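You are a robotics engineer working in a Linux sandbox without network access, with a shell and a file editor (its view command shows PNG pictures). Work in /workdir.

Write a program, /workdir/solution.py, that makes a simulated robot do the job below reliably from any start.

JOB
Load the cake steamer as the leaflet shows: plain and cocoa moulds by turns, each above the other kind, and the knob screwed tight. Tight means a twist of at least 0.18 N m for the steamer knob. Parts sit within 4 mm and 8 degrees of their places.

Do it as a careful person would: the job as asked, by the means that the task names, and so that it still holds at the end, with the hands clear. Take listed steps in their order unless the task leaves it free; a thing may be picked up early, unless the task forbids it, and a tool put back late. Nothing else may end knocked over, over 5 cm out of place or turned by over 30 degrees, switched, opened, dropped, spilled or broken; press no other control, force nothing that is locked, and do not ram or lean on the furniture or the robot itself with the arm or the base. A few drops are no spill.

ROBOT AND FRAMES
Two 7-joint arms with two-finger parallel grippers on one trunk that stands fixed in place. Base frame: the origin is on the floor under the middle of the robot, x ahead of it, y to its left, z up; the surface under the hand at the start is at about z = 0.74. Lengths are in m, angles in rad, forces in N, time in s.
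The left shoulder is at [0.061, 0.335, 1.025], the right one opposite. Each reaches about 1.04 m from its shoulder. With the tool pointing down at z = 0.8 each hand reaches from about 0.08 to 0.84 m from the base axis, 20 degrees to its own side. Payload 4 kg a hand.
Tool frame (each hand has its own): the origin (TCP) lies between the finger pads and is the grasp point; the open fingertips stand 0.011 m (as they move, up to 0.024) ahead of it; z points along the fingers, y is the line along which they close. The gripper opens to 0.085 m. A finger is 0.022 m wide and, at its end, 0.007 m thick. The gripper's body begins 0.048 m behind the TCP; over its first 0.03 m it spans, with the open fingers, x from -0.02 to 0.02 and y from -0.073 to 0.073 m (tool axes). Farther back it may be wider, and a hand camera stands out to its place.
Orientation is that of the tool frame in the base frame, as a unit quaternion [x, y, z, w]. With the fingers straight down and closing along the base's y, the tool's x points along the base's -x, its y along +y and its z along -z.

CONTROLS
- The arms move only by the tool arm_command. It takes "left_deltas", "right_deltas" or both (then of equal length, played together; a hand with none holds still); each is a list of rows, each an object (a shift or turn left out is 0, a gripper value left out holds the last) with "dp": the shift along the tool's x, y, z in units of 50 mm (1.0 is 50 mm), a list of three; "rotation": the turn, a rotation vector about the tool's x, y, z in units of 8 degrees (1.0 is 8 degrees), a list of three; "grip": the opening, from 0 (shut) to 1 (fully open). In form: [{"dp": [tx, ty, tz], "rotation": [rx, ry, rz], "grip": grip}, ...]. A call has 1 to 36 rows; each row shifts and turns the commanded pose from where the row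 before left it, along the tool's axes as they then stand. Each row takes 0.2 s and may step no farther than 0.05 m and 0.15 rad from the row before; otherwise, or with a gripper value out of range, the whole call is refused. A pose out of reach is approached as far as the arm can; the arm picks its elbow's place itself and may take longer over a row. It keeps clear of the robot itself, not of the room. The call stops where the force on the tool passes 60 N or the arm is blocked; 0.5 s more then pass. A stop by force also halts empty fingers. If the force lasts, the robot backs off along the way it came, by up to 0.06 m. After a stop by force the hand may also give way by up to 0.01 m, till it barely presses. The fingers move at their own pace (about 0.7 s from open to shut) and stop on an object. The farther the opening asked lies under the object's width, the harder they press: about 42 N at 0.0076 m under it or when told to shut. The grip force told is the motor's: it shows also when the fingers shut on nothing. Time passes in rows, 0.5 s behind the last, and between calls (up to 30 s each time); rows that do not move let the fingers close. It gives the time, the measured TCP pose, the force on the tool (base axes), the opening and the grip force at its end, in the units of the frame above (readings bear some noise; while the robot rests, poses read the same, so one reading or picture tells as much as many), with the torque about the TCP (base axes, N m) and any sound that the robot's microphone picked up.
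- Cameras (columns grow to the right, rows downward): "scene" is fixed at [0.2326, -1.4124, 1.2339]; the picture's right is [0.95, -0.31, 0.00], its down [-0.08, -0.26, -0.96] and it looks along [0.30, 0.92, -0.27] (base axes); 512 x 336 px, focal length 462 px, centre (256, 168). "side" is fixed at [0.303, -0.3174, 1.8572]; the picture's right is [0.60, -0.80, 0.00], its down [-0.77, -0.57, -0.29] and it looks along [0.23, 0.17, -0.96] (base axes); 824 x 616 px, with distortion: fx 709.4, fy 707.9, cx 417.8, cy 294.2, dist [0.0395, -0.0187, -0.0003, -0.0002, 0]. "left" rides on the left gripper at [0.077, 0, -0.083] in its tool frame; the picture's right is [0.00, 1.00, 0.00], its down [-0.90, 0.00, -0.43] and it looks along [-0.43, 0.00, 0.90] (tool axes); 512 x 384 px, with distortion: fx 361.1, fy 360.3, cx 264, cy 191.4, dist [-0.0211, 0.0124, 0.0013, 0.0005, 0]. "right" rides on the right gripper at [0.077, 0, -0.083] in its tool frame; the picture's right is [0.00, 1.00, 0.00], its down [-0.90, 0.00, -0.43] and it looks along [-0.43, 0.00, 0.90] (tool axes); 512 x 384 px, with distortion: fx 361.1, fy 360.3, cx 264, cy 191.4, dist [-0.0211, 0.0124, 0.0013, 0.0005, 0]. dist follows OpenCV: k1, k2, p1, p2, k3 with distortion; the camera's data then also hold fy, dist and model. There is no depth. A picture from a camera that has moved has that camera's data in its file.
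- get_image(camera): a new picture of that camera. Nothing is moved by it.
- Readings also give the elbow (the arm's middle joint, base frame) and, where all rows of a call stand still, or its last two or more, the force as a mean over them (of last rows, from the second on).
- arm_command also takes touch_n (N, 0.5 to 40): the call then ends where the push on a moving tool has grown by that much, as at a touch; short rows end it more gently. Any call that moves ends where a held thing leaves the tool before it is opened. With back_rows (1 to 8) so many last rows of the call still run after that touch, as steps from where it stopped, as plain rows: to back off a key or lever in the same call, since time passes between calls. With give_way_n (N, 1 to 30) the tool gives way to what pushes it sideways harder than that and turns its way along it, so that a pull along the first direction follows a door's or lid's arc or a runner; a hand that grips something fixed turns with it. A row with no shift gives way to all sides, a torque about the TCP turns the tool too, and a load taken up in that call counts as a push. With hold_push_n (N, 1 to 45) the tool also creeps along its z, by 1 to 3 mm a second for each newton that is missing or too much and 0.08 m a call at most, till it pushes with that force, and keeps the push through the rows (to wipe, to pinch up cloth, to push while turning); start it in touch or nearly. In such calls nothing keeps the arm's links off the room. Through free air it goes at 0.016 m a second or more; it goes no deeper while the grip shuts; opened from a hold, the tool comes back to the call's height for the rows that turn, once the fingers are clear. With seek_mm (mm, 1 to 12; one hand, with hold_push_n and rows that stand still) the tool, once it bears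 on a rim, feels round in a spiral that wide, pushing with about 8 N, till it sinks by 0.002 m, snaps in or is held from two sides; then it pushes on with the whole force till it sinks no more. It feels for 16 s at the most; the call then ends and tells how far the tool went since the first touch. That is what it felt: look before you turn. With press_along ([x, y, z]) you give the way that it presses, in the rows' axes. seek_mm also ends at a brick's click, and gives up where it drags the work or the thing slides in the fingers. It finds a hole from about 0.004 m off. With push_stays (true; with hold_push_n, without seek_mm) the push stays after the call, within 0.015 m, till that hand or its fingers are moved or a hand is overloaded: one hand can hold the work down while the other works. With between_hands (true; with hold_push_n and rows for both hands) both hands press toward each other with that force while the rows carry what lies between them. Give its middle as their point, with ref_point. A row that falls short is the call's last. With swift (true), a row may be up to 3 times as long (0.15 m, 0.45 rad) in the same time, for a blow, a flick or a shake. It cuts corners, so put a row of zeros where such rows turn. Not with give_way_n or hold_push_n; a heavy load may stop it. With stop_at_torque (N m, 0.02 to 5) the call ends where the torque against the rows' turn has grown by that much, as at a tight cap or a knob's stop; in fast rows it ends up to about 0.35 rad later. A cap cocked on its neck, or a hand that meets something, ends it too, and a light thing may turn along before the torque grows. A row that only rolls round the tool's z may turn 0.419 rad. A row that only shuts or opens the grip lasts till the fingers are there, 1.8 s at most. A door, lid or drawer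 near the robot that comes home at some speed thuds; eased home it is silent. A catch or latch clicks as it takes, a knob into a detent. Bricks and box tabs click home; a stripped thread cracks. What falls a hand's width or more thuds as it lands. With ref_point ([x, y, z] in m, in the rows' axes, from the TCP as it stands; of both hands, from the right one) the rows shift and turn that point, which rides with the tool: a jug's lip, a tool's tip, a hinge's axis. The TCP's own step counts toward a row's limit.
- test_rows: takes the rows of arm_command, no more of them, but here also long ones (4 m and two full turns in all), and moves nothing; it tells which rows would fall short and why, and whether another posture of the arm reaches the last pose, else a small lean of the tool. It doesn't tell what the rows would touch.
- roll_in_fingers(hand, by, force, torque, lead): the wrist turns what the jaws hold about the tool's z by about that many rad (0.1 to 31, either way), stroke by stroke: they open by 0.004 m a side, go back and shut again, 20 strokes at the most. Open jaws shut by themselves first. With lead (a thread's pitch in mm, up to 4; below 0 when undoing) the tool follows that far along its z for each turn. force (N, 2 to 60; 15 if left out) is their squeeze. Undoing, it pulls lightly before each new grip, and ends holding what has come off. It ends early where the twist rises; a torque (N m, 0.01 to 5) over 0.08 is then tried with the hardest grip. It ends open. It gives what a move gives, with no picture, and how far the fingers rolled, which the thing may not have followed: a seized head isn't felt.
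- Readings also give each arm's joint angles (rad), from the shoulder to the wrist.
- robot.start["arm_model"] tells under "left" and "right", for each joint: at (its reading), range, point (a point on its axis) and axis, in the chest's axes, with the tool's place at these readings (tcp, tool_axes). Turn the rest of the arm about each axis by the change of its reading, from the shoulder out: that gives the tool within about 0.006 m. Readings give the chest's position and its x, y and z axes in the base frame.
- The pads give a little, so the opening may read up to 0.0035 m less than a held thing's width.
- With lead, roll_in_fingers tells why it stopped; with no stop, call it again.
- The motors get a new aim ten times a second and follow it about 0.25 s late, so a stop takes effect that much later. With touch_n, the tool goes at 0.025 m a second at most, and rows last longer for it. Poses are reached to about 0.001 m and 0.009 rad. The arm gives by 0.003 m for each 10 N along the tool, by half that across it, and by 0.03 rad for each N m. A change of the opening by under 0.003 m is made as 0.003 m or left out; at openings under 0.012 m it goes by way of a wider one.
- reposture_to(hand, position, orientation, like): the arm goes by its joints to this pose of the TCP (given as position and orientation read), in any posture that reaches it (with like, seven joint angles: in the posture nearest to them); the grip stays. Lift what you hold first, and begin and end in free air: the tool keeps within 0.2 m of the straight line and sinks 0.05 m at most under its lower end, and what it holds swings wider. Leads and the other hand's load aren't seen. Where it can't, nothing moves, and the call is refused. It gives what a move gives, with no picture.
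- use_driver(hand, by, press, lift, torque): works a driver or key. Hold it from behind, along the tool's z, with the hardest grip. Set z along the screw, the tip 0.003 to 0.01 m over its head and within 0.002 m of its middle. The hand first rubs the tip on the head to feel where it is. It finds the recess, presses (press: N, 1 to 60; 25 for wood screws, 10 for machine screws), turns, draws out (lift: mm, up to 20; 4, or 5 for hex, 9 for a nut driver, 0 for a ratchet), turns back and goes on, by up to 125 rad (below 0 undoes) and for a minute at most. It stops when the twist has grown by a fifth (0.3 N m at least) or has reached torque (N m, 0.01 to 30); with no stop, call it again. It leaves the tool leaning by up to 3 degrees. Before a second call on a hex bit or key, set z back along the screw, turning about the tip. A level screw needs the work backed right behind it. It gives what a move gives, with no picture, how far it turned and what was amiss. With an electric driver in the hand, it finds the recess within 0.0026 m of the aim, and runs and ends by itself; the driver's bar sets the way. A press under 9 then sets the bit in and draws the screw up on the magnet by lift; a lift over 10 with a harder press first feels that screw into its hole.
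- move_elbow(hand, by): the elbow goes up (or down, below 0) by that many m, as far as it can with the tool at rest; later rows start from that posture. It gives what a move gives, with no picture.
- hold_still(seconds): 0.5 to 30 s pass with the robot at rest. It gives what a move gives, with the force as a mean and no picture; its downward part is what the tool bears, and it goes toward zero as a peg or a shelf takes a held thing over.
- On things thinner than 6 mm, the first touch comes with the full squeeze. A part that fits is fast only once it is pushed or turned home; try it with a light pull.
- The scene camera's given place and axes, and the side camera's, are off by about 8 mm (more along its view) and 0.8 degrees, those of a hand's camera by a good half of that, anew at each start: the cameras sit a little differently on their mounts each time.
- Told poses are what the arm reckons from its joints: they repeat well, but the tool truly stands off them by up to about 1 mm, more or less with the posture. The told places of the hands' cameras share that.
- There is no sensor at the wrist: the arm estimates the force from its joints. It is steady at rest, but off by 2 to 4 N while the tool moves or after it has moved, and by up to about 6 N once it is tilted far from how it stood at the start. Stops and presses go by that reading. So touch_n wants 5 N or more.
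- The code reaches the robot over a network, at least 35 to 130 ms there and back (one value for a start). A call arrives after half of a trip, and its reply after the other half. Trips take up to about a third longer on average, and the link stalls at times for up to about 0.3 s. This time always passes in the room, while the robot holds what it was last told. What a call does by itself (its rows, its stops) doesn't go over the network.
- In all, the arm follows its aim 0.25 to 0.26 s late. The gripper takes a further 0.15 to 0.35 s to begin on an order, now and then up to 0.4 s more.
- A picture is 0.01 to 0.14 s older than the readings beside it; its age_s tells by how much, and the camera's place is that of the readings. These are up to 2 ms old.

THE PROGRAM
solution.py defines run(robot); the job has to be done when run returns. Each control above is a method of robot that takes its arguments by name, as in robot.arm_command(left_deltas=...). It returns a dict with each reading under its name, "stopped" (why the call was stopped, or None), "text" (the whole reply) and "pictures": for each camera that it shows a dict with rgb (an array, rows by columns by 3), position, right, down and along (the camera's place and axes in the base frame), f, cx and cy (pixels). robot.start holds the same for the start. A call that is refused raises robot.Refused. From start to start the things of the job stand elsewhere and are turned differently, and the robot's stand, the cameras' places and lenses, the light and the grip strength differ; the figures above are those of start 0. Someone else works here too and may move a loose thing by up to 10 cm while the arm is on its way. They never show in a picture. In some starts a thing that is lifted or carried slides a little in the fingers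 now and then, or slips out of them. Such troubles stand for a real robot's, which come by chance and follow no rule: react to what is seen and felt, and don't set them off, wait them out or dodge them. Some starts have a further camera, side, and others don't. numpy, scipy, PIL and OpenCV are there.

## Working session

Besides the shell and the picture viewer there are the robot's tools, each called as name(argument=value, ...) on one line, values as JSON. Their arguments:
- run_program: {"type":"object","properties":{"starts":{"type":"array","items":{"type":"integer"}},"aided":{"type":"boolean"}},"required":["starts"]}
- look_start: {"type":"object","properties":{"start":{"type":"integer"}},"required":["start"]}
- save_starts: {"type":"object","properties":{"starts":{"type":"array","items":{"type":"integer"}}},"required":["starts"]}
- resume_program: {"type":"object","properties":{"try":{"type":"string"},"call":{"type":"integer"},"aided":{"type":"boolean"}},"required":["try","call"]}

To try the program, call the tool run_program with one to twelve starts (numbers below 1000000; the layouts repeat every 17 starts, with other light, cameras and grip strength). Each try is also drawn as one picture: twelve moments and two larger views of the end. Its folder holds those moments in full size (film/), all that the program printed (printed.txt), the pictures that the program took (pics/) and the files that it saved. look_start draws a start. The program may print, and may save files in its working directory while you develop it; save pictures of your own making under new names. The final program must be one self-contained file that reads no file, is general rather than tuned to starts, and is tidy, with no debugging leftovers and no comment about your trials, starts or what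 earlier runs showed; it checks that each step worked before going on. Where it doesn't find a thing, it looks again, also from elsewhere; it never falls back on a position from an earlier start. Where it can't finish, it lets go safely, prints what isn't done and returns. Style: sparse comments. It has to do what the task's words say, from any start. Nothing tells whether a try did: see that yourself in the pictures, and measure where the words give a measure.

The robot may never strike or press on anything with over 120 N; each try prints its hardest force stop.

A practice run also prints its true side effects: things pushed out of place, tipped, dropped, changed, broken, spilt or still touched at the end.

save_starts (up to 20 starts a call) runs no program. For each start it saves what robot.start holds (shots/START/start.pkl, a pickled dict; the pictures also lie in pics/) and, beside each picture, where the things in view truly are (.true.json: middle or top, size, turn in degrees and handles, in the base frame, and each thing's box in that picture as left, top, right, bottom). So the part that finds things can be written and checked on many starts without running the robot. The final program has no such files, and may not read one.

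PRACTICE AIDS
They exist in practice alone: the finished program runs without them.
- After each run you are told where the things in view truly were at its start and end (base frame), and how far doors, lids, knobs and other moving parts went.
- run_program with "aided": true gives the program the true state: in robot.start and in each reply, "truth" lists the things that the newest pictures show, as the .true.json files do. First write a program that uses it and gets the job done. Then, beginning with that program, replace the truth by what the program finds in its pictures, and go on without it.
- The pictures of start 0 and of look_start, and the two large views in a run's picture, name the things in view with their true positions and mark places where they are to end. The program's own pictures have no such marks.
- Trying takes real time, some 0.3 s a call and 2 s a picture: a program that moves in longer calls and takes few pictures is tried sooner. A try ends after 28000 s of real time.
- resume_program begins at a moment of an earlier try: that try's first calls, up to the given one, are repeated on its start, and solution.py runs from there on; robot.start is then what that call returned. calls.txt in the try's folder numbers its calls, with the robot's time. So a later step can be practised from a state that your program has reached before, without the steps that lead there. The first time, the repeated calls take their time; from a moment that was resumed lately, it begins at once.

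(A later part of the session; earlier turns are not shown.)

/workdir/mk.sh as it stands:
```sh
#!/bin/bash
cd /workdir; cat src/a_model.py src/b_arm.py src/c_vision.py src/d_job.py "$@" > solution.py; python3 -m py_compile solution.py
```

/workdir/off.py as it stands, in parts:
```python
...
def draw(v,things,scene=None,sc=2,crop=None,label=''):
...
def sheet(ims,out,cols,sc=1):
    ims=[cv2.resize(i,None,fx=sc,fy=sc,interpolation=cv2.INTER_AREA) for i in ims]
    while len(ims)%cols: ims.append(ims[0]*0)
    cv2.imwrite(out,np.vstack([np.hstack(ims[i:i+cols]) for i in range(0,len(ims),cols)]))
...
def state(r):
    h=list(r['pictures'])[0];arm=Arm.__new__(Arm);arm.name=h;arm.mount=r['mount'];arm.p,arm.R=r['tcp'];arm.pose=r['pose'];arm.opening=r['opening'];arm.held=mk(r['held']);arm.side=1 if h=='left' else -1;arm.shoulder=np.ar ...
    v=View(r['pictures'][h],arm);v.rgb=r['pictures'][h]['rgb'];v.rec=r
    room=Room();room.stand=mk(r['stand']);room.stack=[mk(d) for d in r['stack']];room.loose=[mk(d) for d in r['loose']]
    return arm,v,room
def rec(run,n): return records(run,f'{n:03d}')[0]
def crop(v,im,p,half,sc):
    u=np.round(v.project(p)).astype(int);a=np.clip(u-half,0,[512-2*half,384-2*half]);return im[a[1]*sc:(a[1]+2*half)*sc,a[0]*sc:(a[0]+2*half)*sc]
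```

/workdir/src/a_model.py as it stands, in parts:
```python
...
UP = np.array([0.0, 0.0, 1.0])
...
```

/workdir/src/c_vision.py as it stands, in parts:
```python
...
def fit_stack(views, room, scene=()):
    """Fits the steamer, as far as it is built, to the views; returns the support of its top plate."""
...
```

run_program(starts=[133,134,135,136,137,138,139,140,141,142], aided=true)

```text
start 133: the program ran to its end; ended at 181 s after 109 calls; force stops 0; side effects: none; picture: runs/030_start133/film.png
truly, at the start (base frame, m): steamer stand middle [0.619, -0.061, 0.834], turned 84.0 degrees; steamer tier middle [0.717, 0.255, 0.753], turned -90.0 degrees; drip cover middle [0.717, -0.385, 0.757], turned -90.0 degrees; spacer tube middle [0.72, 0.115, 0.761], turned -90.0 degrees; spacer tube middle [0.726, -0.228, 0.761], turned 147.0 degrees; grip sleeve middle [0.777, 0.094, 0.754], turned 123.0 degrees; plain batter mould middle [0.556, 0.232, 0.76], turned 9.0 degrees; cocoa batter mould middle [0.544, 0.131, 0.76], turned -35.0 degrees; cocoa batter mould middle [0.66, 0.099, 0.76], turned 132.0 degrees; plain batter mould middle [0.565, 0.305, 0.76], turned -90.0 degrees; cocoa batter mould middle [0.65, -0.248, 0.76], turned -90.0 degrees; plain batter mould middle [0.579, -0.445, 0.76], turned -95.0 degrees; plain batter mould middle [0.552, -0.34, 0.76], turned 38.0 degrees; cocoa batter mould middle [0.555, -0.245, 0.76], turned -66.0 degrees; steamer knob middle [0.787, -0.232, 0.753], turned -55.0 degrees; black baking tray middle [0.665, 0.21, 0.746], turned -90.0 degrees
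truly, at the end (base frame, m): steamer stand middle [0.619, -0.061, 0.834], turned 84.0 degrees; steamer tier middle [0.717, 0.255, 0.753], turned -90.0 degrees; drip cover middle [0.717, -0.385, 0.757], turned -90.0 degrees; spacer tube middle [0.72, 0.115, 0.761], turned -90.0 degrees; spacer tube middle [0.726, -0.228, 0.761], turned 147.0 degrees; grip sleeve middle [0.777, 0.094, 0.754], turned 123.0 degrees; plain batter mould middle [0.567, 0.191, 0.76], turned 8.0 degrees; cocoa batter mould middle [0.544, 0.131, 0.76], turned -35.0 degrees; cocoa batter mould middle [0.66, 0.099, 0.76], turned 132.0 degrees; plain batter mould middle [0.565, 0.305, 0.76], turned -90.0 degrees; cocoa batter mould middle [0.65, -0.248, 0.76], turned -90.0 degrees; plain batter mould middle [0.579, -0.445, 0.76], turned -95.0 degrees; plain batter mould middle [0.552, -0.34, 0.76], turned 38.0 degrees; cocoa batter mould middle [0.555, -0.245, 0.76], turned -66.0 degrees; steamer knob middle [0.787, -0.232, 0.753], turned -55.0 degrees; brown baking tray middle [0.665, -0.34, 0.746], turned -90.0 degrees

start 134: the program ran to its end; ended at 181 s after 109 calls; force stops 0; side effects: none; picture: runs/030_start134/film.png
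truly, at the start (base frame, m): steamer stand middle [0.601, -0.061, 0.834], turned -93.0 degrees; steamer tier middle [0.667, 0.255, 0.753], turned -90.0 degrees; drip cover middle [0.667, -0.385, 0.757], turned -90.0 degrees; spacer tube middle [0.67, 0.115, 0.761], turned -90.0 degrees; spacer tube middle [0.548, -0.257, 0.761], turned 119.0 degrees; grip sleeve middle [0.727, 0.115, 0.754], turned -90.0 degrees; plain batter mould middle [0.497, 0.218, 0.76], turned -93.0 degrees; cocoa batter mould middle [0.515, 0.125, 0.76], turned -90.0 degrees; cocoa batter mould middle [0.6, 0.118, 0.76], turned -90.0 degrees; plain batter mould middle [0.522, 0.329, 0.76], turned -134.0 degrees; cocoa batter mould middle [0.639, -0.24, 0.76], turned -70.0 degrees; plain batter mould middle [0.503, -0.452, 0.76], turned 139.0 degrees; plain batter mould middle [0.533, -0.342, 0.76], turned -9.0 degrees; cocoa batter mould middle [0.424, -0.212, 0.756], turned 149.0 degrees; steamer knob middle [0.734, -0.14, 0.749], turned -41.0 degrees; black baking tray middle [0.615, 0.21, 0.746], turned -90.0 degrees
truly, at the end (base frame, m): steamer stand middle [0.601, -0.061, 0.834], turned -93.0 degrees; steamer tier middle [0.667, 0.255, 0.753], turned -90.0 degrees; drip cover middle [0.667, -0.385, 0.757], turned -90.0 degrees; spacer tube middle [0.67, 0.115, 0.761], turned -90.0 degrees; spacer tube middle [0.548, -0.257, 0.761], turned 119.0 degrees; grip sleeve middle [0.727, 0.115, 0.754], turned -90.0 degrees; plain batter mould middle [0.497, 0.218, 0.76], turned -93.0 degrees; cocoa batter mould middle [0.515, 0.125, 0.76], turned -90.0 degrees; cocoa batter mould middle [0.611, 0.158, 0.76], turned -92.0 degrees; plain batter mould middle [0.522, 0.329, 0.76],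 turned -134.0 degrees; cocoa batter mould middle [0.639, -0.24, 0.76], turned -70.0 degrees; plain batter mould middle [0.503, -0.452, 0.76], turned 139.0 degrees; plain batter mould middle [0.533, -0.342, 0.76], turned -9.0 degrees; cocoa batter mould middle [0.424, -0.212, 0.756], turned 149.0 degrees; steamer knob middle [0.734, -0.14, 0.749], turned -41.0 degrees; brown baking tray middle [0.615, -0.34, 0.746], turned -90.0 degrees

start 135: the program ran to its end; ended at 672 s after 370 calls; force stops 0; side effects: none; picture: runs/030_start135/film.png
truly, at the start (base frame, m): steamer stand middle [0.555, -0.049, 0.834], turned 5.0 degrees; steamer tier middle [0.667, 0.255, 0.753], turned -90.0 degrees; drip cover middle [0.667, -0.385, 0.757], turned -90.0 degrees; spacer tube middle [0.687, 0.107, 0.761], turned 32.0 degrees; spacer tube middle [0.662, -0.253, 0.761], turned -31.0 degrees; grip sleeve middle [0.732, 0.107, 0.754], turned 46.0 degrees; plain batter mould middle [0.515, 0.215, 0.76], turned -90.0 degrees; cocoa batter mould middle [0.515, 0.125, 0.76], turned -90.0 degrees; cocoa batter mould middle [0.6, 0.118, 0.76], turned -90.0 degrees; plain batter mould middle [0.49, 0.321, 0.76], turned 0.0 degrees; cocoa batter mould middle [0.579, -0.236, 0.76], turned 102.0 degrees; plain batter mould middle [0.515, -0.435, 0.76], turned -90.0 degrees; plain batter mould middle [0.515, -0.345, 0.76], turned -90.0 degrees; cocoa batter mould middle [0.495, -0.229, 0.76], turned -10.0 degrees; steamer knob middle [0.727, -0.245, 0.753], turned -90.0 degrees; black baking tray middle [0.615, 0.21, 0.746], turned -90.0 degrees
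truly, at the end (base frame, m): steamer stand middle [0.468, -0.032, 0.834], turned 6.0 degrees; steamer tier middle [0.667, 0.255, 0.753], turned -90.0 degrees; drip cover middle [0.667, -0.385, 0.757], turned -90.0 degrees; spacer tube middle [0.687, 0.107, 0.761], turned 32.0 degrees; spacer tube middle [0.603, 0.118, 0.761], turned -84.0 degrees; grip sleeve middle [0.732, 0.107, 0.754], turned 46.0 degrees; plain batter mould middle [0.502, 0.008, 0.771], turned -91.0 degrees; cocoa batter mould middle [0.515, 0.125, 0.76], turned -90.0 degrees; cocoa batter mould middle [0.533, 0.218, 0.76], turned -33.0 degrees; plain batter mould middle [0.49, 0.321, 0.76], turned 0.0 degrees; cocoa batter mould middle [0.579, -0.236, 0.76], turned 102.0 degrees; plain batter mould middle [0.515, -0.435, 0.76], turned -90.0 degrees; plain batter mould middle [0.515, -0.345, 0.76], turned -90.0 degrees; cocoa batter mould middle [0.495, -0.229, 0.76], turned -10.0 degrees; steamer knob middle [0.727, -0.245, 0.753], turned -90.0 degrees; black baking tray middle [0.615, 0.21, 0.746], turned -90.0 degrees

start 136: the program ran to its end; ended at 163 s after 99 calls; force stops 0; side effects: none; picture: runs/030_start136/film.png
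truly, at the start (base frame, m): steamer stand middle [0.646, -0.144, 0.834], turned 4.0 degrees; steamer tier middle [0.717, 0.155, 0.753], turned -90.0 degrees; drip cover middle [0.71, -0.498, 0.757], turned 79.0 degrees; spacer tube middle [0.61, 0.08, 0.761], turned 85.0 degrees; spacer tube middle [0.659, -0.353, 0.761], turned 180.0 degrees; grip sleeve middle [0.796, -0.01, 0.754], turned 80.0 degrees; plain batter mould middle [0.542, 0.116, 0.76], turned -164.0 degrees; cocoa batter mould middle [0.55, 0.011, 0.76], turned 135.0 degrees; cocoa batter mould middle [0.65, 0.018, 0.76], turned -90.0 degrees; plain batter mould middle [0.539, 0.212, 0.76], turned -11.0 degrees; cocoa batter mould middle [0.58, -0.349, 0.76], turned 161.0 degrees; plain batter mould middle [0.565, -0.535, 0.76], turned -90.0 degrees; plain batter mould middle [0.565, -0.445, 0.76], turned -90.0 degrees; cocoa batter mould middle [0.413, -0.412, 0.756], turned -82.0 degrees; steamer knob middle [0.777, -0.345, 0.753], turned -90.0 degrees; brown baking tray middle [0.665, -0.44, 0.746], turned -90.0 degrees
truly, at the end (base frame, m): steamer stand middle [0.646, -0.144, 0.834], turned 4.0 degrees; steamer tier middle [0.717, 0.155, 0.753], turned -90.0 degrees; drip cover middle [0.71, -0.498, 0.757], turned 79.0 degrees; spacer tube middle [0.61, 0.08, 0.761], turned 85.0 degrees; spacer tube middle [0.659, -0.353, 0.761], turned 180.0 degrees; grip sleeve middle [0.796, -0.01, 0.754], turned 80.0 degrees; plain batter mould middle [0.542, 0.116, 0.76], turned -164.0 degrees; cocoa batter mould middle [0.581, 0.031, 0.76], turned 134.0 degrees; cocoa batter mould middle [0.65, 0.018, 0.76], turned -90.0 degrees; plain batter mould middle [0.539, 0.212, 0.76], turned -11.0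 degrees; cocoa batter mould middle [0.58, -0.349, 0.76], turned 161.0 degrees; plain batter mould middle [0.565, -0.535, 0.76], turned -90.0 degrees; plain batter mould middle [0.565, -0.445, 0.76], turned -90.0 degrees; cocoa batter mould middle [0.413, -0.412, 0.756], turned -82.0 degrees; steamer knob middle [0.777, -0.345, 0.753], turned -90.0 degrees; brown baking tray middle [0.665, -0.44, 0.746], turned -90.0 degrees

start 137: the program ran to its end; ended at 173 s after 108 calls; force stops 0; side effects: none; picture: runs/030_start137/film.png
truly, at the start (base frame, m): steamer stand middle [0.685, -0.036, 0.834], turned 85.0 degrees; steamer tier middle [0.767, 0.305, 0.753], turned -90.0 degrees; drip cover middle [0.767, -0.335, 0.757], turned -90.0 degrees; spacer tube middle [0.756, 0.131, 0.761], turned 102.0 degrees; spacer tube middle [0.762, -0.212, 0.761], turned 99.0 degrees; grip sleeve middle [0.827, 0.165, 0.754], turned -90.0 degrees; plain batter mould middle [0.616, 0.281, 0.76], turned -93.0 degrees; cocoa batter mould middle [0.588, 0.174, 0.76], turned -29.0 degrees; cocoa batter mould middle [0.683, 0.176, 0.76], turned 11.0 degrees; plain batter mould middle [0.615, 0.355, 0.76], turned -90.0 degrees; cocoa batter mould middle [0.7, -0.198, 0.76], turned -90.0 degrees; plain batter mould middle [0.615, -0.385, 0.76], turned -90.0 degrees; plain batter mould middle [0.602, -0.312, 0.76], turned -163.0 degrees; cocoa batter mould middle [0.52, -0.174, 0.756], turned -47.0 degrees; steamer knob middle [0.834, -0.076, 0.749], turned -69.0 degrees; black baking tray middle [0.715, 0.26, 0.746], turned -90.0 degrees
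truly, at the end (base frame, m): steamer stand middle [0.762, 0.016, 0.834], turned 85.0 degrees; steamer tier middle [0.767, 0.305, 0.753], turned -90.0 degrees; drip cover middle [0.767, -0.335, 0.757], turned -90.0 degrees; spacer tube middle [0.756, 0.131, 0.761], turned 102.0 degrees; spacer tube middle [0.762, -0.212, 0.761], turned 99.0 degrees; grip sleeve middle [0.827, 0.165, 0.754], turned -90.0 degrees; plain batter mould middle [0.616, 0.281, 0.76], turned -93.0 degrees; cocoa batter mould middle [0.588, 0.174, 0.76], turned -29.0 degrees; cocoa batter mould middle [0.683, 0.176, 0.76], turned 11.0 degrees; plain batter mould middle [0.615, 0.355, 0.76], turned -90.0 degrees; cocoa batter mould middle [0.691, -0.166, 0.764], turned -84.0 degrees; plain batter mould middle [0.615, -0.385, 0.76], turned -90.0 degrees; plain batter mould middle [0.602, -0.312, 0.76], turned -163.0 degrees; cocoa batter mould middle [0.52, -0.174, 0.756], turned -47.0 degrees; steamer knob middle [0.834, -0.076, 0.749], turned -69.0 degrees; brown baking tray middle [0.715, -0.29, 0.746], turned -90.0 degrees

start 138: the program ran to its end; ended at 1554 s after 803 calls; force stops 0; side effects: none; picture: runs/030_start138/film.png
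truly, at the start (base frame, m): steamer stand middle [0.622, -0.062, 0.834], turned 81.0 degrees; steamer tier middle [0.656, 0.275, 0.753], turned -91.0 degrees; drip cover middle [0.667, -0.385, 0.757], turned -90.0 degrees; spacer tube middle [0.669, 0.123, 0.761], turned 114.0 degrees; spacer tube middle [0.673, -0.218, 0.761], turned 160.0 degrees; grip sleeve middle [0.73, 0.139, 0.754], turned -96.0 degrees; plain batter mould middle [0.503, 0.239, 0.76], turned -91.0 degrees; cocoa batter mould middle [0.501, 0.149, 0.76], turned -91.0 degrees; cocoa batter mould middle [0.586, 0.14, 0.76], turned -91.0 degrees; plain batter mould middle [0.495, 0.313, 0.76], turned 162.0 degrees; cocoa batter mould middle [0.609, -0.227, 0.76], turned -122.0 degrees; plain batter mould middle [0.515, -0.435, 0.76], turned -90.0 degrees; plain batter mould middle [0.534, -0.326, 0.76], turned -85.0 degrees; cocoa batter mould middle [0.379, -0.242, 0.756], turned -1.0 degrees; steamer knob middle [0.727, -0.245, 0.753], turned -90.0 degrees; black baking tray middle [0.603, 0.231, 0.746], turned -91.0 degrees
truly, at the end (base frame, m): steamer stand middle [0.624, -0.068, 0.834], turned 78.0 degrees; steamer tier middle [0.624, -0.067, 0.829], turned 168.0 degrees; drip cover middle [0.623, -0.067, 0.885], turned -79.0 degrees; spacer tube middle [0.624, -0.068, 0.803], turned 114.0 degrees; spacer tube middle [0.624, -0.067, 0.855], turned 157.0 degrees; grip sleeve middle [0.624, -0.068, 0.908], turned -95.0 degrees; plain batter mould middle [0.666, -0.038, 0.781], turned -81.0 degrees; cocoa batter mould middle [0.653, -0.112, 0.771], turned -92.0 degrees; cocoa batter mould middle [0.596, -0.024, 0.771], turned -111.0 degrees; plain batter mould middle [0.597, -0.023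, 0.822], turned 155.0 degrees; cocoa batter mould middle [0.581, -0.095, 0.822], turned -120.0 degrees; plain batter mould middle [0.653, -0.111, 0.822], turned -89.0 degrees; plain batter mould middle [0.581, -0.096, 0.771], turned -86.0 degrees; cocoa batter mould middle [0.667, -0.04, 0.825], turned -102.0 degrees; steamer knob middle [0.624, -0.068, 0.927], turned -115.0 degrees; checked tea towel middle [0.607, 0.474, 0.762], its own corners [[0.524, 0.546, 0.745], [0.524, 0.413, 0.745], [0.68, 0.406, 0.78], [0.65, 0.546, 0.746]], 21% lying open

start 139: the program ran to its end; ended at 228 s after 141 calls; force stops 0; side effects: none; picture: runs/030_start139/film.png
truly, at the start (base frame, m): steamer stand middle [0.651, -0.077, 0.834], turned 81.0 degrees; steamer tier middle [0.667, 0.255, 0.753], turned -90.0 degrees; drip cover middle [0.667, -0.385, 0.757], turned -90.0 degrees; spacer tube middle [0.665, 0.104, 0.761], turned -57.0 degrees; spacer tube middle [0.67, -0.245, 0.761], turned -90.0 degrees; grip sleeve middle [0.727, 0.1, 0.754], turned -179.0 degrees; plain batter mould middle [0.515, 0.215, 0.76], turned -90.0 degrees; cocoa batter mould middle [0.5, 0.095, 0.76], turned -170.0 degrees; cocoa batter mould middle [0.597, 0.092, 0.76], turned -113.0 degrees; plain batter mould middle [0.515, 0.305, 0.76], turned -90.0 degrees; cocoa batter mould middle [0.6, -0.248, 0.76], turned -90.0 degrees; plain batter mould middle [0.515, -0.435, 0.76], turned -90.0 degrees; plain batter mould middle [0.528, -0.347, 0.76], turned -36.0 degrees; cocoa batter mould middle [0.407, -0.23, 0.756], turned 110.0 degrees; steamer knob middle [0.739, -0.231, 0.753], turned 147.0 degrees; black baking tray middle [0.615, 0.21, 0.746], turned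 -90.0 degrees
truly, at the end (base frame, m): steamer stand middle [0.651, -0.077, 0.834], turned 81.0 degrees; steamer tier middle [0.667, 0.255, 0.753], turned -90.0 degrees; drip cover middle [0.667, -0.385, 0.757], turned -90.0 degrees; spacer tube middle [0.665, 0.104, 0.761], turned -57.0 degrees; spacer tube middle [0.67, -0.245, 0.761], turned -90.0 degrees; grip sleeve middle [0.727, 0.1, 0.754], turned -179.0 degrees; plain batter mould middle [0.515, 0.215, 0.76], turned -90.0 degrees; cocoa batter mould middle [0.5, 0.095, 0.76], turned -170.0 degrees; cocoa batter mould middle [0.597, 0.092, 0.76], turned -113.0 degrees; plain batter mould middle [0.515, 0.305, 0.76], turned -90.0 degrees; cocoa batter mould middle [0.6, -0.248, 0.76], turned -90.0 degrees; plain batter mould middle [0.515, -0.435, 0.76], turned -90.0 degrees; plain batter mould middle [0.525, -0.325, 0.768], turned -16.0 degrees; cocoa batter mould middle [0.407, -0.23, 0.756], turned 110.0 degrees; steamer knob middle [0.739, -0.231, 0.753], turned 147.0 degrees; steamer leaflet middle [0.875, -0.054, 0.873], turned -90.0 degrees

start 140: the program ran to its end; ended at 2091 s after 1065 calls; force stops 0; side effects: none; picture: runs/030_start140/film.png
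truly, at the start (base frame, m): steamer stand middle [0.669, -0.061, 0.834], turned 88.0 degrees; steamer tier middle [0.767, 0.255, 0.753], turned -90.0 degrees; drip cover middle [0.767, -0.385, 0.757], turned -90.0 degrees; spacer tube middle [0.77, 0.115, 0.761], turned -90.0 degrees; spacer tube middle [0.77, -0.245, 0.761], turned -90.0 degrees; grip sleeve middle [0.827, 0.115, 0.754], turned -90.0 degrees; plain batter mould middle [0.593, 0.249, 0.76], turned 91.0 degrees; cocoa batter mould middle [0.625, 0.113, 0.76], turned -71.0 degrees; cocoa batter mould middle [0.7, 0.118, 0.76], turned -90.0 degrees; plain batter mould middle [0.601, 0.331, 0.76], turned -5.0 degrees; cocoa batter mould middle [0.7, -0.248, 0.76], turned -90.0 degrees; plain batter mould middle [0.615, -0.435, 0.76], turned -90.0 degrees; plain batter mould middle [0.615, -0.345, 0.76], turned -90.0 degrees; cocoa batter mould middle [0.464, -0.249, 0.756], turned 55.0 degrees; steamer knob middle [0.837, -0.223, 0.753], turned 156.0 degrees; black baking tray middle [0.715, 0.21, 0.746], turned -90.0 degrees
truly, at the end (base frame, m): steamer stand middle [0.596, -0.035, 0.834], turned 98.0 degrees; steamer tier middle [0.596, -0.035, 0.829], turned -83.0 degrees; drip cover middle [0.767, -0.385, 0.757], turned -90.0 degrees; spacer tube middle [0.77, 0.115, 0.761], turned -90.0 degrees; spacer tube middle [0.596, -0.036, 0.803], turned -37.0 degrees; grip sleeve middle [0.827, 0.115, 0.754], turned -90.0 degrees; plain batter mould middle [0.627, 0.005, 0.771], turned 90.0 degrees; cocoa batter mould middle [0.625, 0.113, 0.76], turned -71.0 degrees; cocoa batter mould middle [0.7, 0.118, 0.76], turned -90.0 degrees; plain batter mould middle [0.631, 0.174, 0.771], turned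 32.0 degrees; cocoa batter mould middle [0.554, -0.004, 0.771], turned -90.0 degrees; plain batter mould middle [0.564, -0.077, 0.771], turned -90.0 degrees; plain batter mould middle [0.561, -0.136, 0.764], turned -76.0 degrees; cocoa batter mould middle [0.637, -0.067, 0.771], turned 55.0 degrees; steamer knob middle [0.837, -0.223, 0.753], turned 156.0 degrees; checked tea towel middle [0.707, 0.475, 0.762], its own corners [[0.624, 0.546, 0.745], [0.624, 0.414, 0.745], [0.779, 0.406, 0.78], [0.749, 0.546, 0.746]], 21% lying open
Stopped: no plain was found within reach.
Not done: putting in the plain, putting in the cocoa, putting in the plain, putting in the cocoa, putting in the spacer, putting in the cover, putting in the sleeve, putting in the knob, screwing the knob tight

start 141: the program ran to its end; ended at 166 s after 107 calls; force stops 0; side effects: none; picture: runs/030_start141/film.png
truly, at the start (base frame, m): steamer stand middle [0.65, -0.001, 0.834], turned -89.0 degrees; steamer tier middle [0.717, 0.305, 0.753], turned -90.0 degrees; drip cover middle [0.717, -0.335, 0.757], turned -90.0 degrees; spacer tube middle [0.728, 0.166, 0.761], turned 83.0 degrees; spacer tube middle [0.72, -0.195, 0.761], turned -90.0 degrees; grip sleeve middle [0.775, 0.134, 0.754], turned -116.0 degrees; plain batter mould middle [0.565, 0.265, 0.76], turned -90.0 degrees; cocoa batter mould middle [0.557, 0.14, 0.76], turned -97.0 degrees; cocoa batter mould middle [0.65, 0.168, 0.76], turned -90.0 degrees; plain batter mould middle [0.56, 0.371, 0.76], turned -59.0 degrees; cocoa batter mould middle [0.65, -0.198, 0.76], turned -90.0 degrees; plain batter mould middle [0.56, -0.41, 0.76], turned -58.0 degrees; plain batter mould middle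 [0.543, -0.328, 0.76], turned 0.0 degrees; cocoa batter mould middle [0.565, -0.205, 0.76], turned -90.0 degrees; steamer knob middle [0.791, -0.067, 0.749], turned 140.0 degrees; black baking tray middle [0.665, 0.26, 0.746], turned -90.0 degrees
truly, at the end (base frame, m): steamer stand middle [0.65, -0.001, 0.834], turned -89.0 degrees; steamer tier middle [0.717, 0.305, 0.753], turned -90.0 degrees; drip cover middle [0.717, -0.335, 0.757], turned -90.0 degrees; spacer tube middle [0.728, 0.166, 0.761], turned 83.0 degrees; spacer tube middle [0.72, -0.195, 0.761], turned -90.0 degrees; grip sleeve middle [0.775, 0.134, 0.754], turned -116.0 degrees; plain batter mould middle [0.565, 0.265, 0.76], turned -90.0 degrees; cocoa batter mould middle [0.557, 0.14, 0.76], turned -97.0 degrees; cocoa batter mould middle [0.65, 0.168, 0.76], turned -90.0 degrees; plain batter mould middle [0.56, 0.371, 0.76], turned -59.0 degrees; cocoa batter mould middle [0.65, -0.198, 0.76], turned -90.0 degrees; plain batter mould middle [0.56, -0.41, 0.76], turned -58.0 degrees; plain batter mould middle [0.543, -0.328, 0.76], turned 0.0 degrees; cocoa batter mould middle [0.541, -0.175, 0.76], turned -98.0 degrees; steamer knob middle [0.791, -0.067, 0.749], turned 140.0 degrees; brown baking tray middle [0.665, -0.29, 0.746], turned -90.0 degrees

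start 142: the program ran to its end; ended at 443 s after 237 calls; force stops 0; side effects: none; picture: runs/030_start142/film.png
truly, at the start (base frame, m): steamer stand middle [0.603, -0.083, 0.834], turned 91.0 degrees; steamer tier middle [0.712, 0.269, 0.753], turned -90.0 degrees; drip cover middle [0.709, -0.396, 0.757], turned -90.0 degrees; spacer tube middle [0.704, 0.105, 0.761], turned -173.0 degrees; spacer tube middle [0.712, -0.256, 0.761], turned -90.0 degrees; grip sleeve middle [0.789, -0.083, 0.75], turned 8.0 degrees; plain batter mould middle [0.56, 0.229, 0.76], turned -90.0 degrees; cocoa batter mould middle [0.56, 0.139, 0.76], turned -90.0 degrees; cocoa batter mould middle [0.636, 0.108, 0.76], turned -62.0 degrees; plain batter mould middle [0.56, 0.319, 0.76], turned -90.0 degrees; cocoa batter mould middle [0.642, -0.259, 0.76], turned -90.0 degrees; plain batter mould middle [0.531, -0.446, 0.76], turned -14.0 degrees; plain batter mould middle [0.567, -0.366, 0.76], turned 4.0 degrees; cocoa batter mould middle [0.485, -0.298, 0.756], turned -65.0 degrees; steamer knob middle [0.777, -0.252, 0.753], turned 55.0 degrees; black baking tray middle [0.66, 0.224, 0.746], turned -90.0 degrees
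truly, at the end (base frame, m): steamer stand middle [0.603, -0.082, 0.834], turned 91.0 degrees; steamer tier middle [0.712, 0.269, 0.753], turned -90.0 degrees; drip cover middle [0.709, -0.396, 0.757], turned -90.0 degrees; spacer tube middle [0.704, 0.105, 0.761], turned -173.0 degrees; spacer tube middle [0.561, 0.228, 0.761], turned -80.0 degrees; grip sleeve middle [0.789, -0.083, 0.75], turned 8.0 degrees; plain batter mould middle [0.638, -0.044, 0.771], turned -90.0 degrees; cocoa batter mould middle [0.56, 0.139, 0.76], turned -90.0 degrees; cocoa batter mould middle [0.636, 0.108, 0.76], turned -62.0 degrees; plain batter mould middle [0.56, 0.319, 0.76], turned -90.0 degrees; cocoa batter mould middle [0.642, -0.259, 0.76], turned -90.0 degrees; plain batter mould middle [0.531, -0.446, 0.76], turned -14.0 degrees; plain batter mould middle [0.567, -0.366, 0.76], turned 4.0 degrees; cocoa batter mould middle [0.485, -0.3, 0.756], turned 20.0 degrees; steamer knob middle [0.777, -0.252, 0.753], turned 55.0 degrees; black baking tray middle [0.66, 0.224, 0.746], turned -90.0 degrees
```

```bash
cd /workdir && for s in 133 134 135 136 137 139 141 142; do echo "=== $s"; grep -E "MODE|TIPPED|cannot|FALLEN|STAND UP|TROUBLE|TRUTH|missing|SET DOWN|DROP|Trace|Error|REFUSED" runs/030_start$s/dev.txt | cut -c1-200; done
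```

```text
=== 133
[59 t102 x27] MODE tip
[59 t102 x27] cannot tip knob
[71 t133 x28] TIPPED plain
[71 t133 x28] TROUBLE tipped on purpose
[75 t141 x29] TRUTH tilted []
[109 t181 x45] missing Counter() []
=== 134
[59 t99 x27] MODE tip
[59 t99 x27] cannot tip sleeve
[71 t130 x28] TIPPED cocoa
[71 t130 x28] TROUBLE tipped on purpose
[75 t139 x29] TRUTH tilted []
[109 t181 x45] missing Counter() []
=== 135
[59 t97 x27] MODE tip
[70 t123 x28] TIPPED spacer
[82 t143 x29] TIPPED cocoa
[82 t143 x29] TROUBLE tipped on purpose
[87 t152 x30] TRUTH tilted [('spacer', [0.664, -0.268, 0.753], 90), ('cocoa', [0.597, 0.127, 0.771], 90)]
[189 t309 x78] FALLEN cocoa [(np.float64(0.74), [0.597, 0.127, 0.772], 90)]
[189 t309 x78] FALLEN spacer [(np.float64(0.61), [0.662, -0.268, 0.751], 91)]
[189 t309 x78] STAND UP cocoa [0.597 0.127 0.772] 90
[189 t309 x78] STAND UP spacer [ 0.662 -0.268  0.751] 91
[201 t360 x80] TROUBLE the plain slipped out of the fingers
[205 t367 x81] TRUTH tilted [('spacer', [0.664, -0.268, 0.753], 90), ('cocoa', [0.597, 0.127, 0.771], 90)]
[315 t551 x132] FALLEN cocoa [(np.float64(0.73), [0.597, 0.127, 0.773], 90)]
[315 t551 x132] FALLEN spacer [(np.float64(0.62), [0.662, -0.267, 0.752], 90)]
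[315 t551 x132] STAND UP cocoa [0.597 0.127 0.773] 90
[315 t551 x132] STAND UP spacer [ 0.662 -0.267  0.752] 90
[338 t614 x138] STAND UP cocoa [0.597 0.127 0.773] 90
[346 t628 x139] SET DOWN cocoa [0.533 0.218 0.746]
[353 t640 x140] STAND UP spacer [ 0.662 -0.267  0.752] 90
[362 t654 x141] SET DOWN spacer [0.601 0.118 0.744]
[370 t672 x142] missing Counter() []
=== 136
[59 t102 x27] MODE tip
[59 t102 x27] cannot tip sleeve
[62 t116 x28] TROUBLE the cocoa is no longer where it was
[65 t122 x29] TRUTH tilted []
[99 t163 x45] missing Counter() []
=== 137
[60 t106 x27] MODE tip
[60 t106 x27] cannot tip knob
[71 t130 x28] TIPPED cocoa
[71 t130 x28] TROUBLE tipped on purpose
[75 t139 x29] TRUTH tilted [('cocoa', [0.691, -0.166, 0.764], 14)]
[108 t172 x45] missing Counter() []
=== 139
[59 t99 x27] MODE tip
[59 t99 x27] cannot tip knob
[70 t127 x28] TIPPED plain
[70 t127 x28] TROUBLE tipped on purpose
[73 t131 x29] TRUTH tilted [('plain', [0.525, -0.325, 0.768], 65)]
[141 t227 x61] missing Counter() []
=== 141
[59 t96 x27] MODE tip
[59 t96 x27] cannot tip knob
[70 t121 x28] TIPPED cocoa
[70 t121 x28] TROUBLE tipped on purpose
[73 t125 x29] TRUTH tilted []
[107 t166 x45] missing Counter() []
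=== 142
[59 t104 x27] MODE tip
[59 t104 x27] cannot tip spacer
[70 t131 x28] TIPPED spacer
[81 t149 x29] TIPPED cocoa
[81 t149 x29] TROUBLE tipped on purpose
[84 t154 x30] TRUTH tilted [('spacer', [0.713, -0.268, 0.753], 90), ('cocoa', [0.463, -0.32, 0.764], 65)]
[182 t315 x76] FALLEN cocoa [(np.float64(0.78), [0.464, -0.319, 0.765], 64)]
[182 t315 x76] FALLEN spacer [(np.float64(0.72), [0.714, -0.267, 0.751], 90)]
[182 t315 x76] STAND UP cocoa [ 0.464 -0.319  0.765] 64
[190 t358 x77] SET DOWN cocoa [ 0.486 -0.297  0.74 ]
[198 t373 x78] STAND UP spacer [ 0.714 -0.267  0.751] 90
[221 t409 x84] STAND UP spacer [ 0.714 -0.267  0.751] 90
[230 t429 x85] SET DOWN spacer [0.56  0.229 0.744]
[237 t443 x86] missing Counter() []
```

```bash
cd /workdir && for s in 138 140; do echo "=== $s"; grep -E "MODE|TIPPED|cannot|FALLEN|STAND UP|TROUBLE|TRUTH|missing|SET DOWN|DROP|Trace|Error|REFUSED|==|SEATED|TEXT" runs/030_start$s/dev.txt | cut -c1-200; done
```

```text
=== 138
[59 t109 x27] MODE real
[62 t127 x28] == 0 plain left cost 0.12 lean -16 h 80->80
[70 t140 x29] DROP plain row 10 [ 0.646 -0.001  0.85 ] to go 0.035
[71 t143 x29] TROUBLE the plain slipped out of the fingers
[75 t154 x30] TRUTH tilted [('plain', [0.662, -0.03, 0.782], 41)]
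[83 t177 x33] NOT SEATED
[181 t348 x79] FALLEN plain []
[184 t386 x80] == 0 plain left cost 0.13 lean -32 h 80->80
[192 t397 x81] DROP plain row 13 [0.648 0.002 0.85 ] to go 0.034
[193 t402 x81] TROUBLE the plain slipped out of the fingers
[197 t412 x82] TRUTH tilted [('plain', [0.665, -0.038, 0.782], 40), ('plain', [0.639, 0.039, 0.764], 65)]
[298 t572 x129] FALLEN plain [(np.float64(0.78), [0.639, 0.039, 0.765], 64)]
[298 t572 x129] STAND UP plain [0.639 0.039 0.765] 64
[298 t572 x129] == 1 plain left cost 0.13 lean -29 h 75->80
[307 t619 x130] SET DOWN plain [0.503 0.24  0.744]
[315 t632 x131] == 1 cocoa right cost 0.23 lean -16 h -170->-190
[319 t641 x132] TROUBLE the cocoa is no longer where it was
[322 t648 x133] TRUTH tilted [('plain', [0.665, -0.038, 0.782], 40)]
[357 t693 x149] == 1 cocoa left cost 0.23 lean -16 h 190->170
[366 t720 x150] DROP cocoa row 5 [ 0.593 -0.023  0.842] to go 0.0
[367 t722 x150] TROUBLE the cocoa slipped out of the fingers
[371 t733 x151] TRUTH tilted [('plain', [0.665, -0.038, 0.782], 40)]
[408 t777 x168] == 2 plain right cost 0.14 lean -16 h -100->-100
[428 t813 x173] == 3 cocoa right cost 0.49 lean 16 h -240->-240
[451 t857 x179] == 4 spacer left cost 1.60 lean 38 h 250->250
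[478 t930 x184] == 5 tier left cost 1.61 lean 35 h 110->10
[501 t989 x188] == 6 plain left cost 0.01 lean 0 h 90->90
[521 t1014 x193] == 7 cocoa right cost 0.04 lean 0 h -120->-120
[542 t1045 x198] == 8 plain right cost 0.09 lean -16 h -60->-60
[562 t1074 x203] == 9 cocoa right cost 1.77 lean 8 h -220->-320
[599 t1136 x211] == 10 spacer right cost 1.15 lean -34 h -100->-100
[624 t1192 x216] == 11 cover right cost 0.52 lean -20 h -100->-100
[650 t1244 x221] == 12 sleeve left cost 0.25 lean -20 h 110->110
[676 t1296 x226] == 13 knob right cost 0.02 lean 0 h -130->-130
=== 140
[59 t103 x27] MODE real
[62 t120 x28] == 0 plain left cost 0.14 lean -16 h 100->100
[70 t132 x29] DROP plain row 5 [0.608 0.235 0.89 ] to go 0.229
[71 t134 x29] TROUBLE the plain slipped out of the fingers
[75 t142 x30] TRUTH tilted [('plain', [0.631, 0.174, 0.771], 90)]
[83 t165 x33] NOT SEATED
[185 t334 x81] FALLEN plain [(np.float64(0.79), [0.63, 0.174, 0.771], 89)]
[185 t334 x81] STAND UP plain [0.63  0.174 0.771] 89
[188 t372 x82] == 0 plain left cost 0.26 lean -24 h 100->100
[208 t398 x87] STAND UP plain [0.63  0.174 0.771] 89
[208 t398 x87] == 1 cocoa right cost 0.18 lean -16 h -170->-170
[229 t437 x92] STAND UP plain [0.63  0.174 0.771] 89
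[229 t437 x92] == 2 plain right cost 0.20 lean -16 h -80->-80
[237 t459 x93] DROP plain row 6 [ 0.569 -0.112  0.842] to go 0.034
[238 t462 x93] TROUBLE the plain slipped out of the fingers
[242 t466 x94] TRUTH tilted [('plain', [0.631, 0.174, 0.771], 90), ('plain', [0.559, -0.135, 0.764], 67)]
[248 t482 x97] NOT SEATED
[350 t648 x145] FALLEN plain [(np.float64(0.8), [0.63, 0.174, 0.771], 89)]
[350 t648 x145] STAND UP plain [0.63  0.174 0.771] 89
[350 t648 x145] == 2 plain right cost 0.31 lean -24 h -80->-80
[370 t706 x150] STAND UP plain [0.63  0.174 0.771] 89
[370 t706 x150] == 3 cocoa right cost 0.44 lean 16 h -220->-220
[390 t749 x155] STAND UP plain [0.63  0.174 0.771] 89
[392 t769 x156] == 4 spacer right cost 1.60 lean 38 h -280->-270
[400 t781 x157] DROP spacer row 16 [ 0.594 -0.044  0.98 ] to go 0.0
[401 t786 x157] TROUBLE the spacer slipped out of the fingers
[405 t798 x158] TRUTH tilted [('plain', [0.631, 0.174, 0.771], 90), ('plain', [0.559, -0.135, 0.764], 67)]
[511 t980 x208] FALLEN plain [(np.float64(0.81), [0.63, 0.174, 0.771], 89)]
[511 t980 x208] STAND UP plain [0.63  0.174 0.771] 89
[515 t1021 x209] == 5 tier left cost 1.86 lean -32 h 220->227
[537 t1068 x213] STAND UP plain [0.63  0.174 0.771] 89
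[537 t1068 x213] TROUBLE no plain was found within reach
[540 t1096 x214] TRUTH tilted [('plain', [0.631, 0.174, 0.771], 90), ('plain', [0.561, -0.136, 0.764], 67)]
[642 t1259 x262] FALLEN plain [(np.float64(0.79), [0.63, 0.174, 0.771], 89)]
[642 t1259 x262] STAND UP plain [0.63  0.174 0.771] 89
[642 t1259 x262] TROUBLE no plain was found within reach
[645 t1296 x263] TRUTH tilted [('plain', [0.631, 0.174, 0.771], 90), ('plain', [0.561, -0.136, 0.764], 67)]
[747 t1456 x311] FALLEN plain [(np.float64(0.79), [0.63, 0.174, 0.771], 89)]
[747 t1456 x311] STAND UP plain [0.63  0.174 0.771] 89
[747 t1456 x311] TROUBLE no plain was found within reach
[750 t1492 x312] TRUTH tilted [('plain', [0.631, 0.174, 0.771], 90), ('plain', [0.561, -0.136, 0.764], 67)]
[852 t1652 x360] FALLEN plain [(np.float64(0.81), [0.63, 0.174, 0.771], 89)]
[852 t1652 x360] STAND UP plain [0.63  0.174 0.771] 89
[852 t1652 x360] TROUBLE no plain was found within reach
[855 t1687 x361] TRUTH tilted [('plain', [0.631, 0.174, 0.771], 90), ('plain', [0.561, -0.136, 0.764], 67)]
[958 t1857 x409] FALLEN plain [(np.float64(0.8), [0.63, 0.174, 0.771], 89)]
[958 t1857 x409] STAND UP plain [0.63  0.174 0.771] 89
[958 t1857 x409] TROUBLE no plain was found within reach
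[961 t1892 x410] TRUTH tilted [('plain', [0.631, 0.174, 0.771], 90), ('plain', [0.561, -0.136, 0.764], 67)]
[1063 t2056 x458] FALLEN plain [(np.float64(0.8), [0.63, 0.174, 0.771], 89)]
[1063 t2056 x458] STAND UP plain [0.63  0.174 0.771] 89
[1063 t2056 x458] TROUBLE no plain was found within reach
```

```bash
cd /workdir
sed -n '/\[71 t143/,/\[84 /p' runs/030_start138/dev.txt | cut -c1-220 | head -20; echo; sed -n '/\[193 t402/,/FALLEN/p' runs/030_start138/dev.txt | cut -c1-220 | head -20; ls runs/030_start138 | grep -E "x0(3[0-3]|8[2-5])"; echo; sed -n '/TIPPED/,$p' runs/030_start139/dev.txt | cut -c1-250
```

```text
[71 t143 x29]   NOT HELD 0.0664 0.1
[71 t143 x29] TROUBLE the plain slipped out of the fingers
[71 t143 x29] TAKE STOCK
[75 t154 x30]   stack 0.80/498 stand err [-0.8  0.2 -0.7] tilt 0.0/0 yaw -0.2 | []
[75 t154 x30] TRUTH tilted [('plain', [0.662, -0.03, 0.782], 41)]
[79 t164 x31]   stack 0.92/438 stand err [-0.  -0.4 -0.5] tilt 0.0/0 yaw -0.1 | plain err [ 2.3 -1.4  8.4] tilt 0.0/41 s=0.70/70
[81 t170 x32]   stack 0.78/374 stand err [-1.1  0.5 -0.9] tilt 0.0/0 yaw 0.1 | plain err [ 0.9 -0.   8.6] tilt 0.0/41 s=0.39/56
[83 t177 x33]   stack 0.90/372 stand err [-0.2  0.3 -0.9] tilt 0.0/0 yaw -0.1 | plain err [ 3.  -1.1  8.6] tilt 0.0/41 s=0.27/70
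[83 t177 x33] NOT SEATED
[117 t227 x49] recognise 13 cov0.96 tie0.93 sle0.92 spa0.91 coc0.90 kno0.89 coc0.89 coc0.89 pla0.84 spa0.83 pla0.82 pla0.80 coc0.79
[151 t284 x65] recognise 13 cov0.96 sle0.93 tie0.92 spa0.92 coc0.91 coc0.90 kno0.90 coc0.89 spa0.85 pla0.85 pla0.83 pla0.82 coc0.80
[181 t348 x79] recognise 13 cov0.96 sle0.93 tie0.92 kno0.92 coc0.91 coc0.91 spa0.91 coc0.90 pla0.87 pla0.87 pla0.85 spa0.85 coc0.82
[181 t348 x79] FALLEN plain []
[184 t386 x80]   stack 0.86/515 stand err [-0.1 -0.2 -0.8] tilt 0.0/0 yaw -0.1 | []
[184 t386 x80] == 0 plain left cost 0.13 lean -32 h 80->80
[187 t390 x81]   refind 0.91 moved [-0.7  0.5 -0.4] plain err [-0.8  0.7  0.1] tilt 0.0/0
[190 t395 x81]   feel left 0.9 F [ 0.6 -1.1  0.1]
[192 t397 x81] DROP plain row 13 [0.648 0.002 0.85 ] to go 0.034
[193 t402 x81]   NOT HELD 0.0664 0.1
[193 t402 x81] TROUBLE the plain slipped out of the fingers

[193 t402 x81]   NOT HELD 0.0664 0.1
[193 t402 x81] TROUBLE the plain slipped out of the fingers
[193 t402 x81] TAKE STOCK
[197 t412 x82]   stack 0.80/494 stand err [ 0.1  0.5 -0.6] tilt 0.0/0 yaw -0.2 | []
[197 t412 x82] TRUTH tilted [('plain', [0.665, -0.038, 0.782], 40), ('plain', [0.639, 0.039, 0.764], 65)]
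[201 t422 x83]   stack 0.94/435 stand err [ 0.9  0.5 -0.7] tilt 0.0/0 yaw -0.1 | plain err [ 2.7 -0.8  8.2] tilt 0.0/40 s=0.71/70
[234 t460 x99] recognise 12 cov0.95 coc0.94 tie0.93 sle0.92 coc0.91 coc0.90 spa0.90 kno0.87 spa0.86 pla0.84 pla0.80 coc0.76
[268 t516 x115] recognise 12 cov0.96 coc0.94 sle0.93 tie0.92 spa0.91 coc0.91 coc0.90 kno0.89 spa0.86 pla0.81 coc0.80 pla0.80
[298 t572 x129] recognise 12 cov0.96 sle0.93 coc0.93 tie0.92 coc0.92 spa0.90 coc0.90 kno0.90 spa0.85 pla0.81 coc0.81 pla0.80
[298 t572 x129] FALLEN plain [(np.float64(0.78), [0.639, 0.039, 0.765], 64)]
x030_right_look_at.pkl
x031_left_look_at.pkl
x032_right_look_across.pkl
x033_left_look_across.pkl
x082_right_look_at.pkl
x083_left_look_at.pkl
x084_left_look_at.pkl
x085_left_look_at.pkl

[70 t127 x28] TIPPED plain
[70 t127 x28] TROUBLE tipped on purpose
[70 t127 x28] TAKE STOCK
[73 t131 x29]   stack 0.90/505 stand err [-0.1  0.6  0.2] tilt 0.0/0 yaw -0.4 | []
[73 t131 x29] TRUTH tilted [('plain', [0.525, -0.325, 0.768], 65)]
[107 t172 x45] recognise 13 cov0.95 tie0.93 coc0.92 pla0.90 coc0.90 coc0.90 sle0.90 spa0.89 pla0.89 spa0.87 pla0.86 coc0.84 kno0.80
[141 t227 x61] recognise 14 cov0.95 tie0.93 coc0.92 sle0.91 spa0.90 coc0.90 coc0.90 pla0.90 pla0.87 spa0.86 kno0.85 coc0.85 pla0.82 pla0.51
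[141 t227 x61] missing Counter() []
[141 t227 x61] end, real 298 cpu 57
```

```bash
cd /workdir && ./mk.sh && cat > t50.py <<'E'
from off import *
ims=[]
for run,ns in (('030_start138',(30,31,32,33,83)),('030_start140',(94,))):
    for n in ns:
        r=rec(run,n);arm,v,room=state(r)
        if room.stack or True:
            t=deepcopy(room);fit_stack([v],t)
            im=draw(v,[t.stand]+t.stack,sc=3,label=f'{n}')
            ims.append(crop(v,im,t.stand.p+UP*.04,120,3))
sheet(ims,'o.png',3,.7)
E
python3 t50.py
```

```text
(no output)
```

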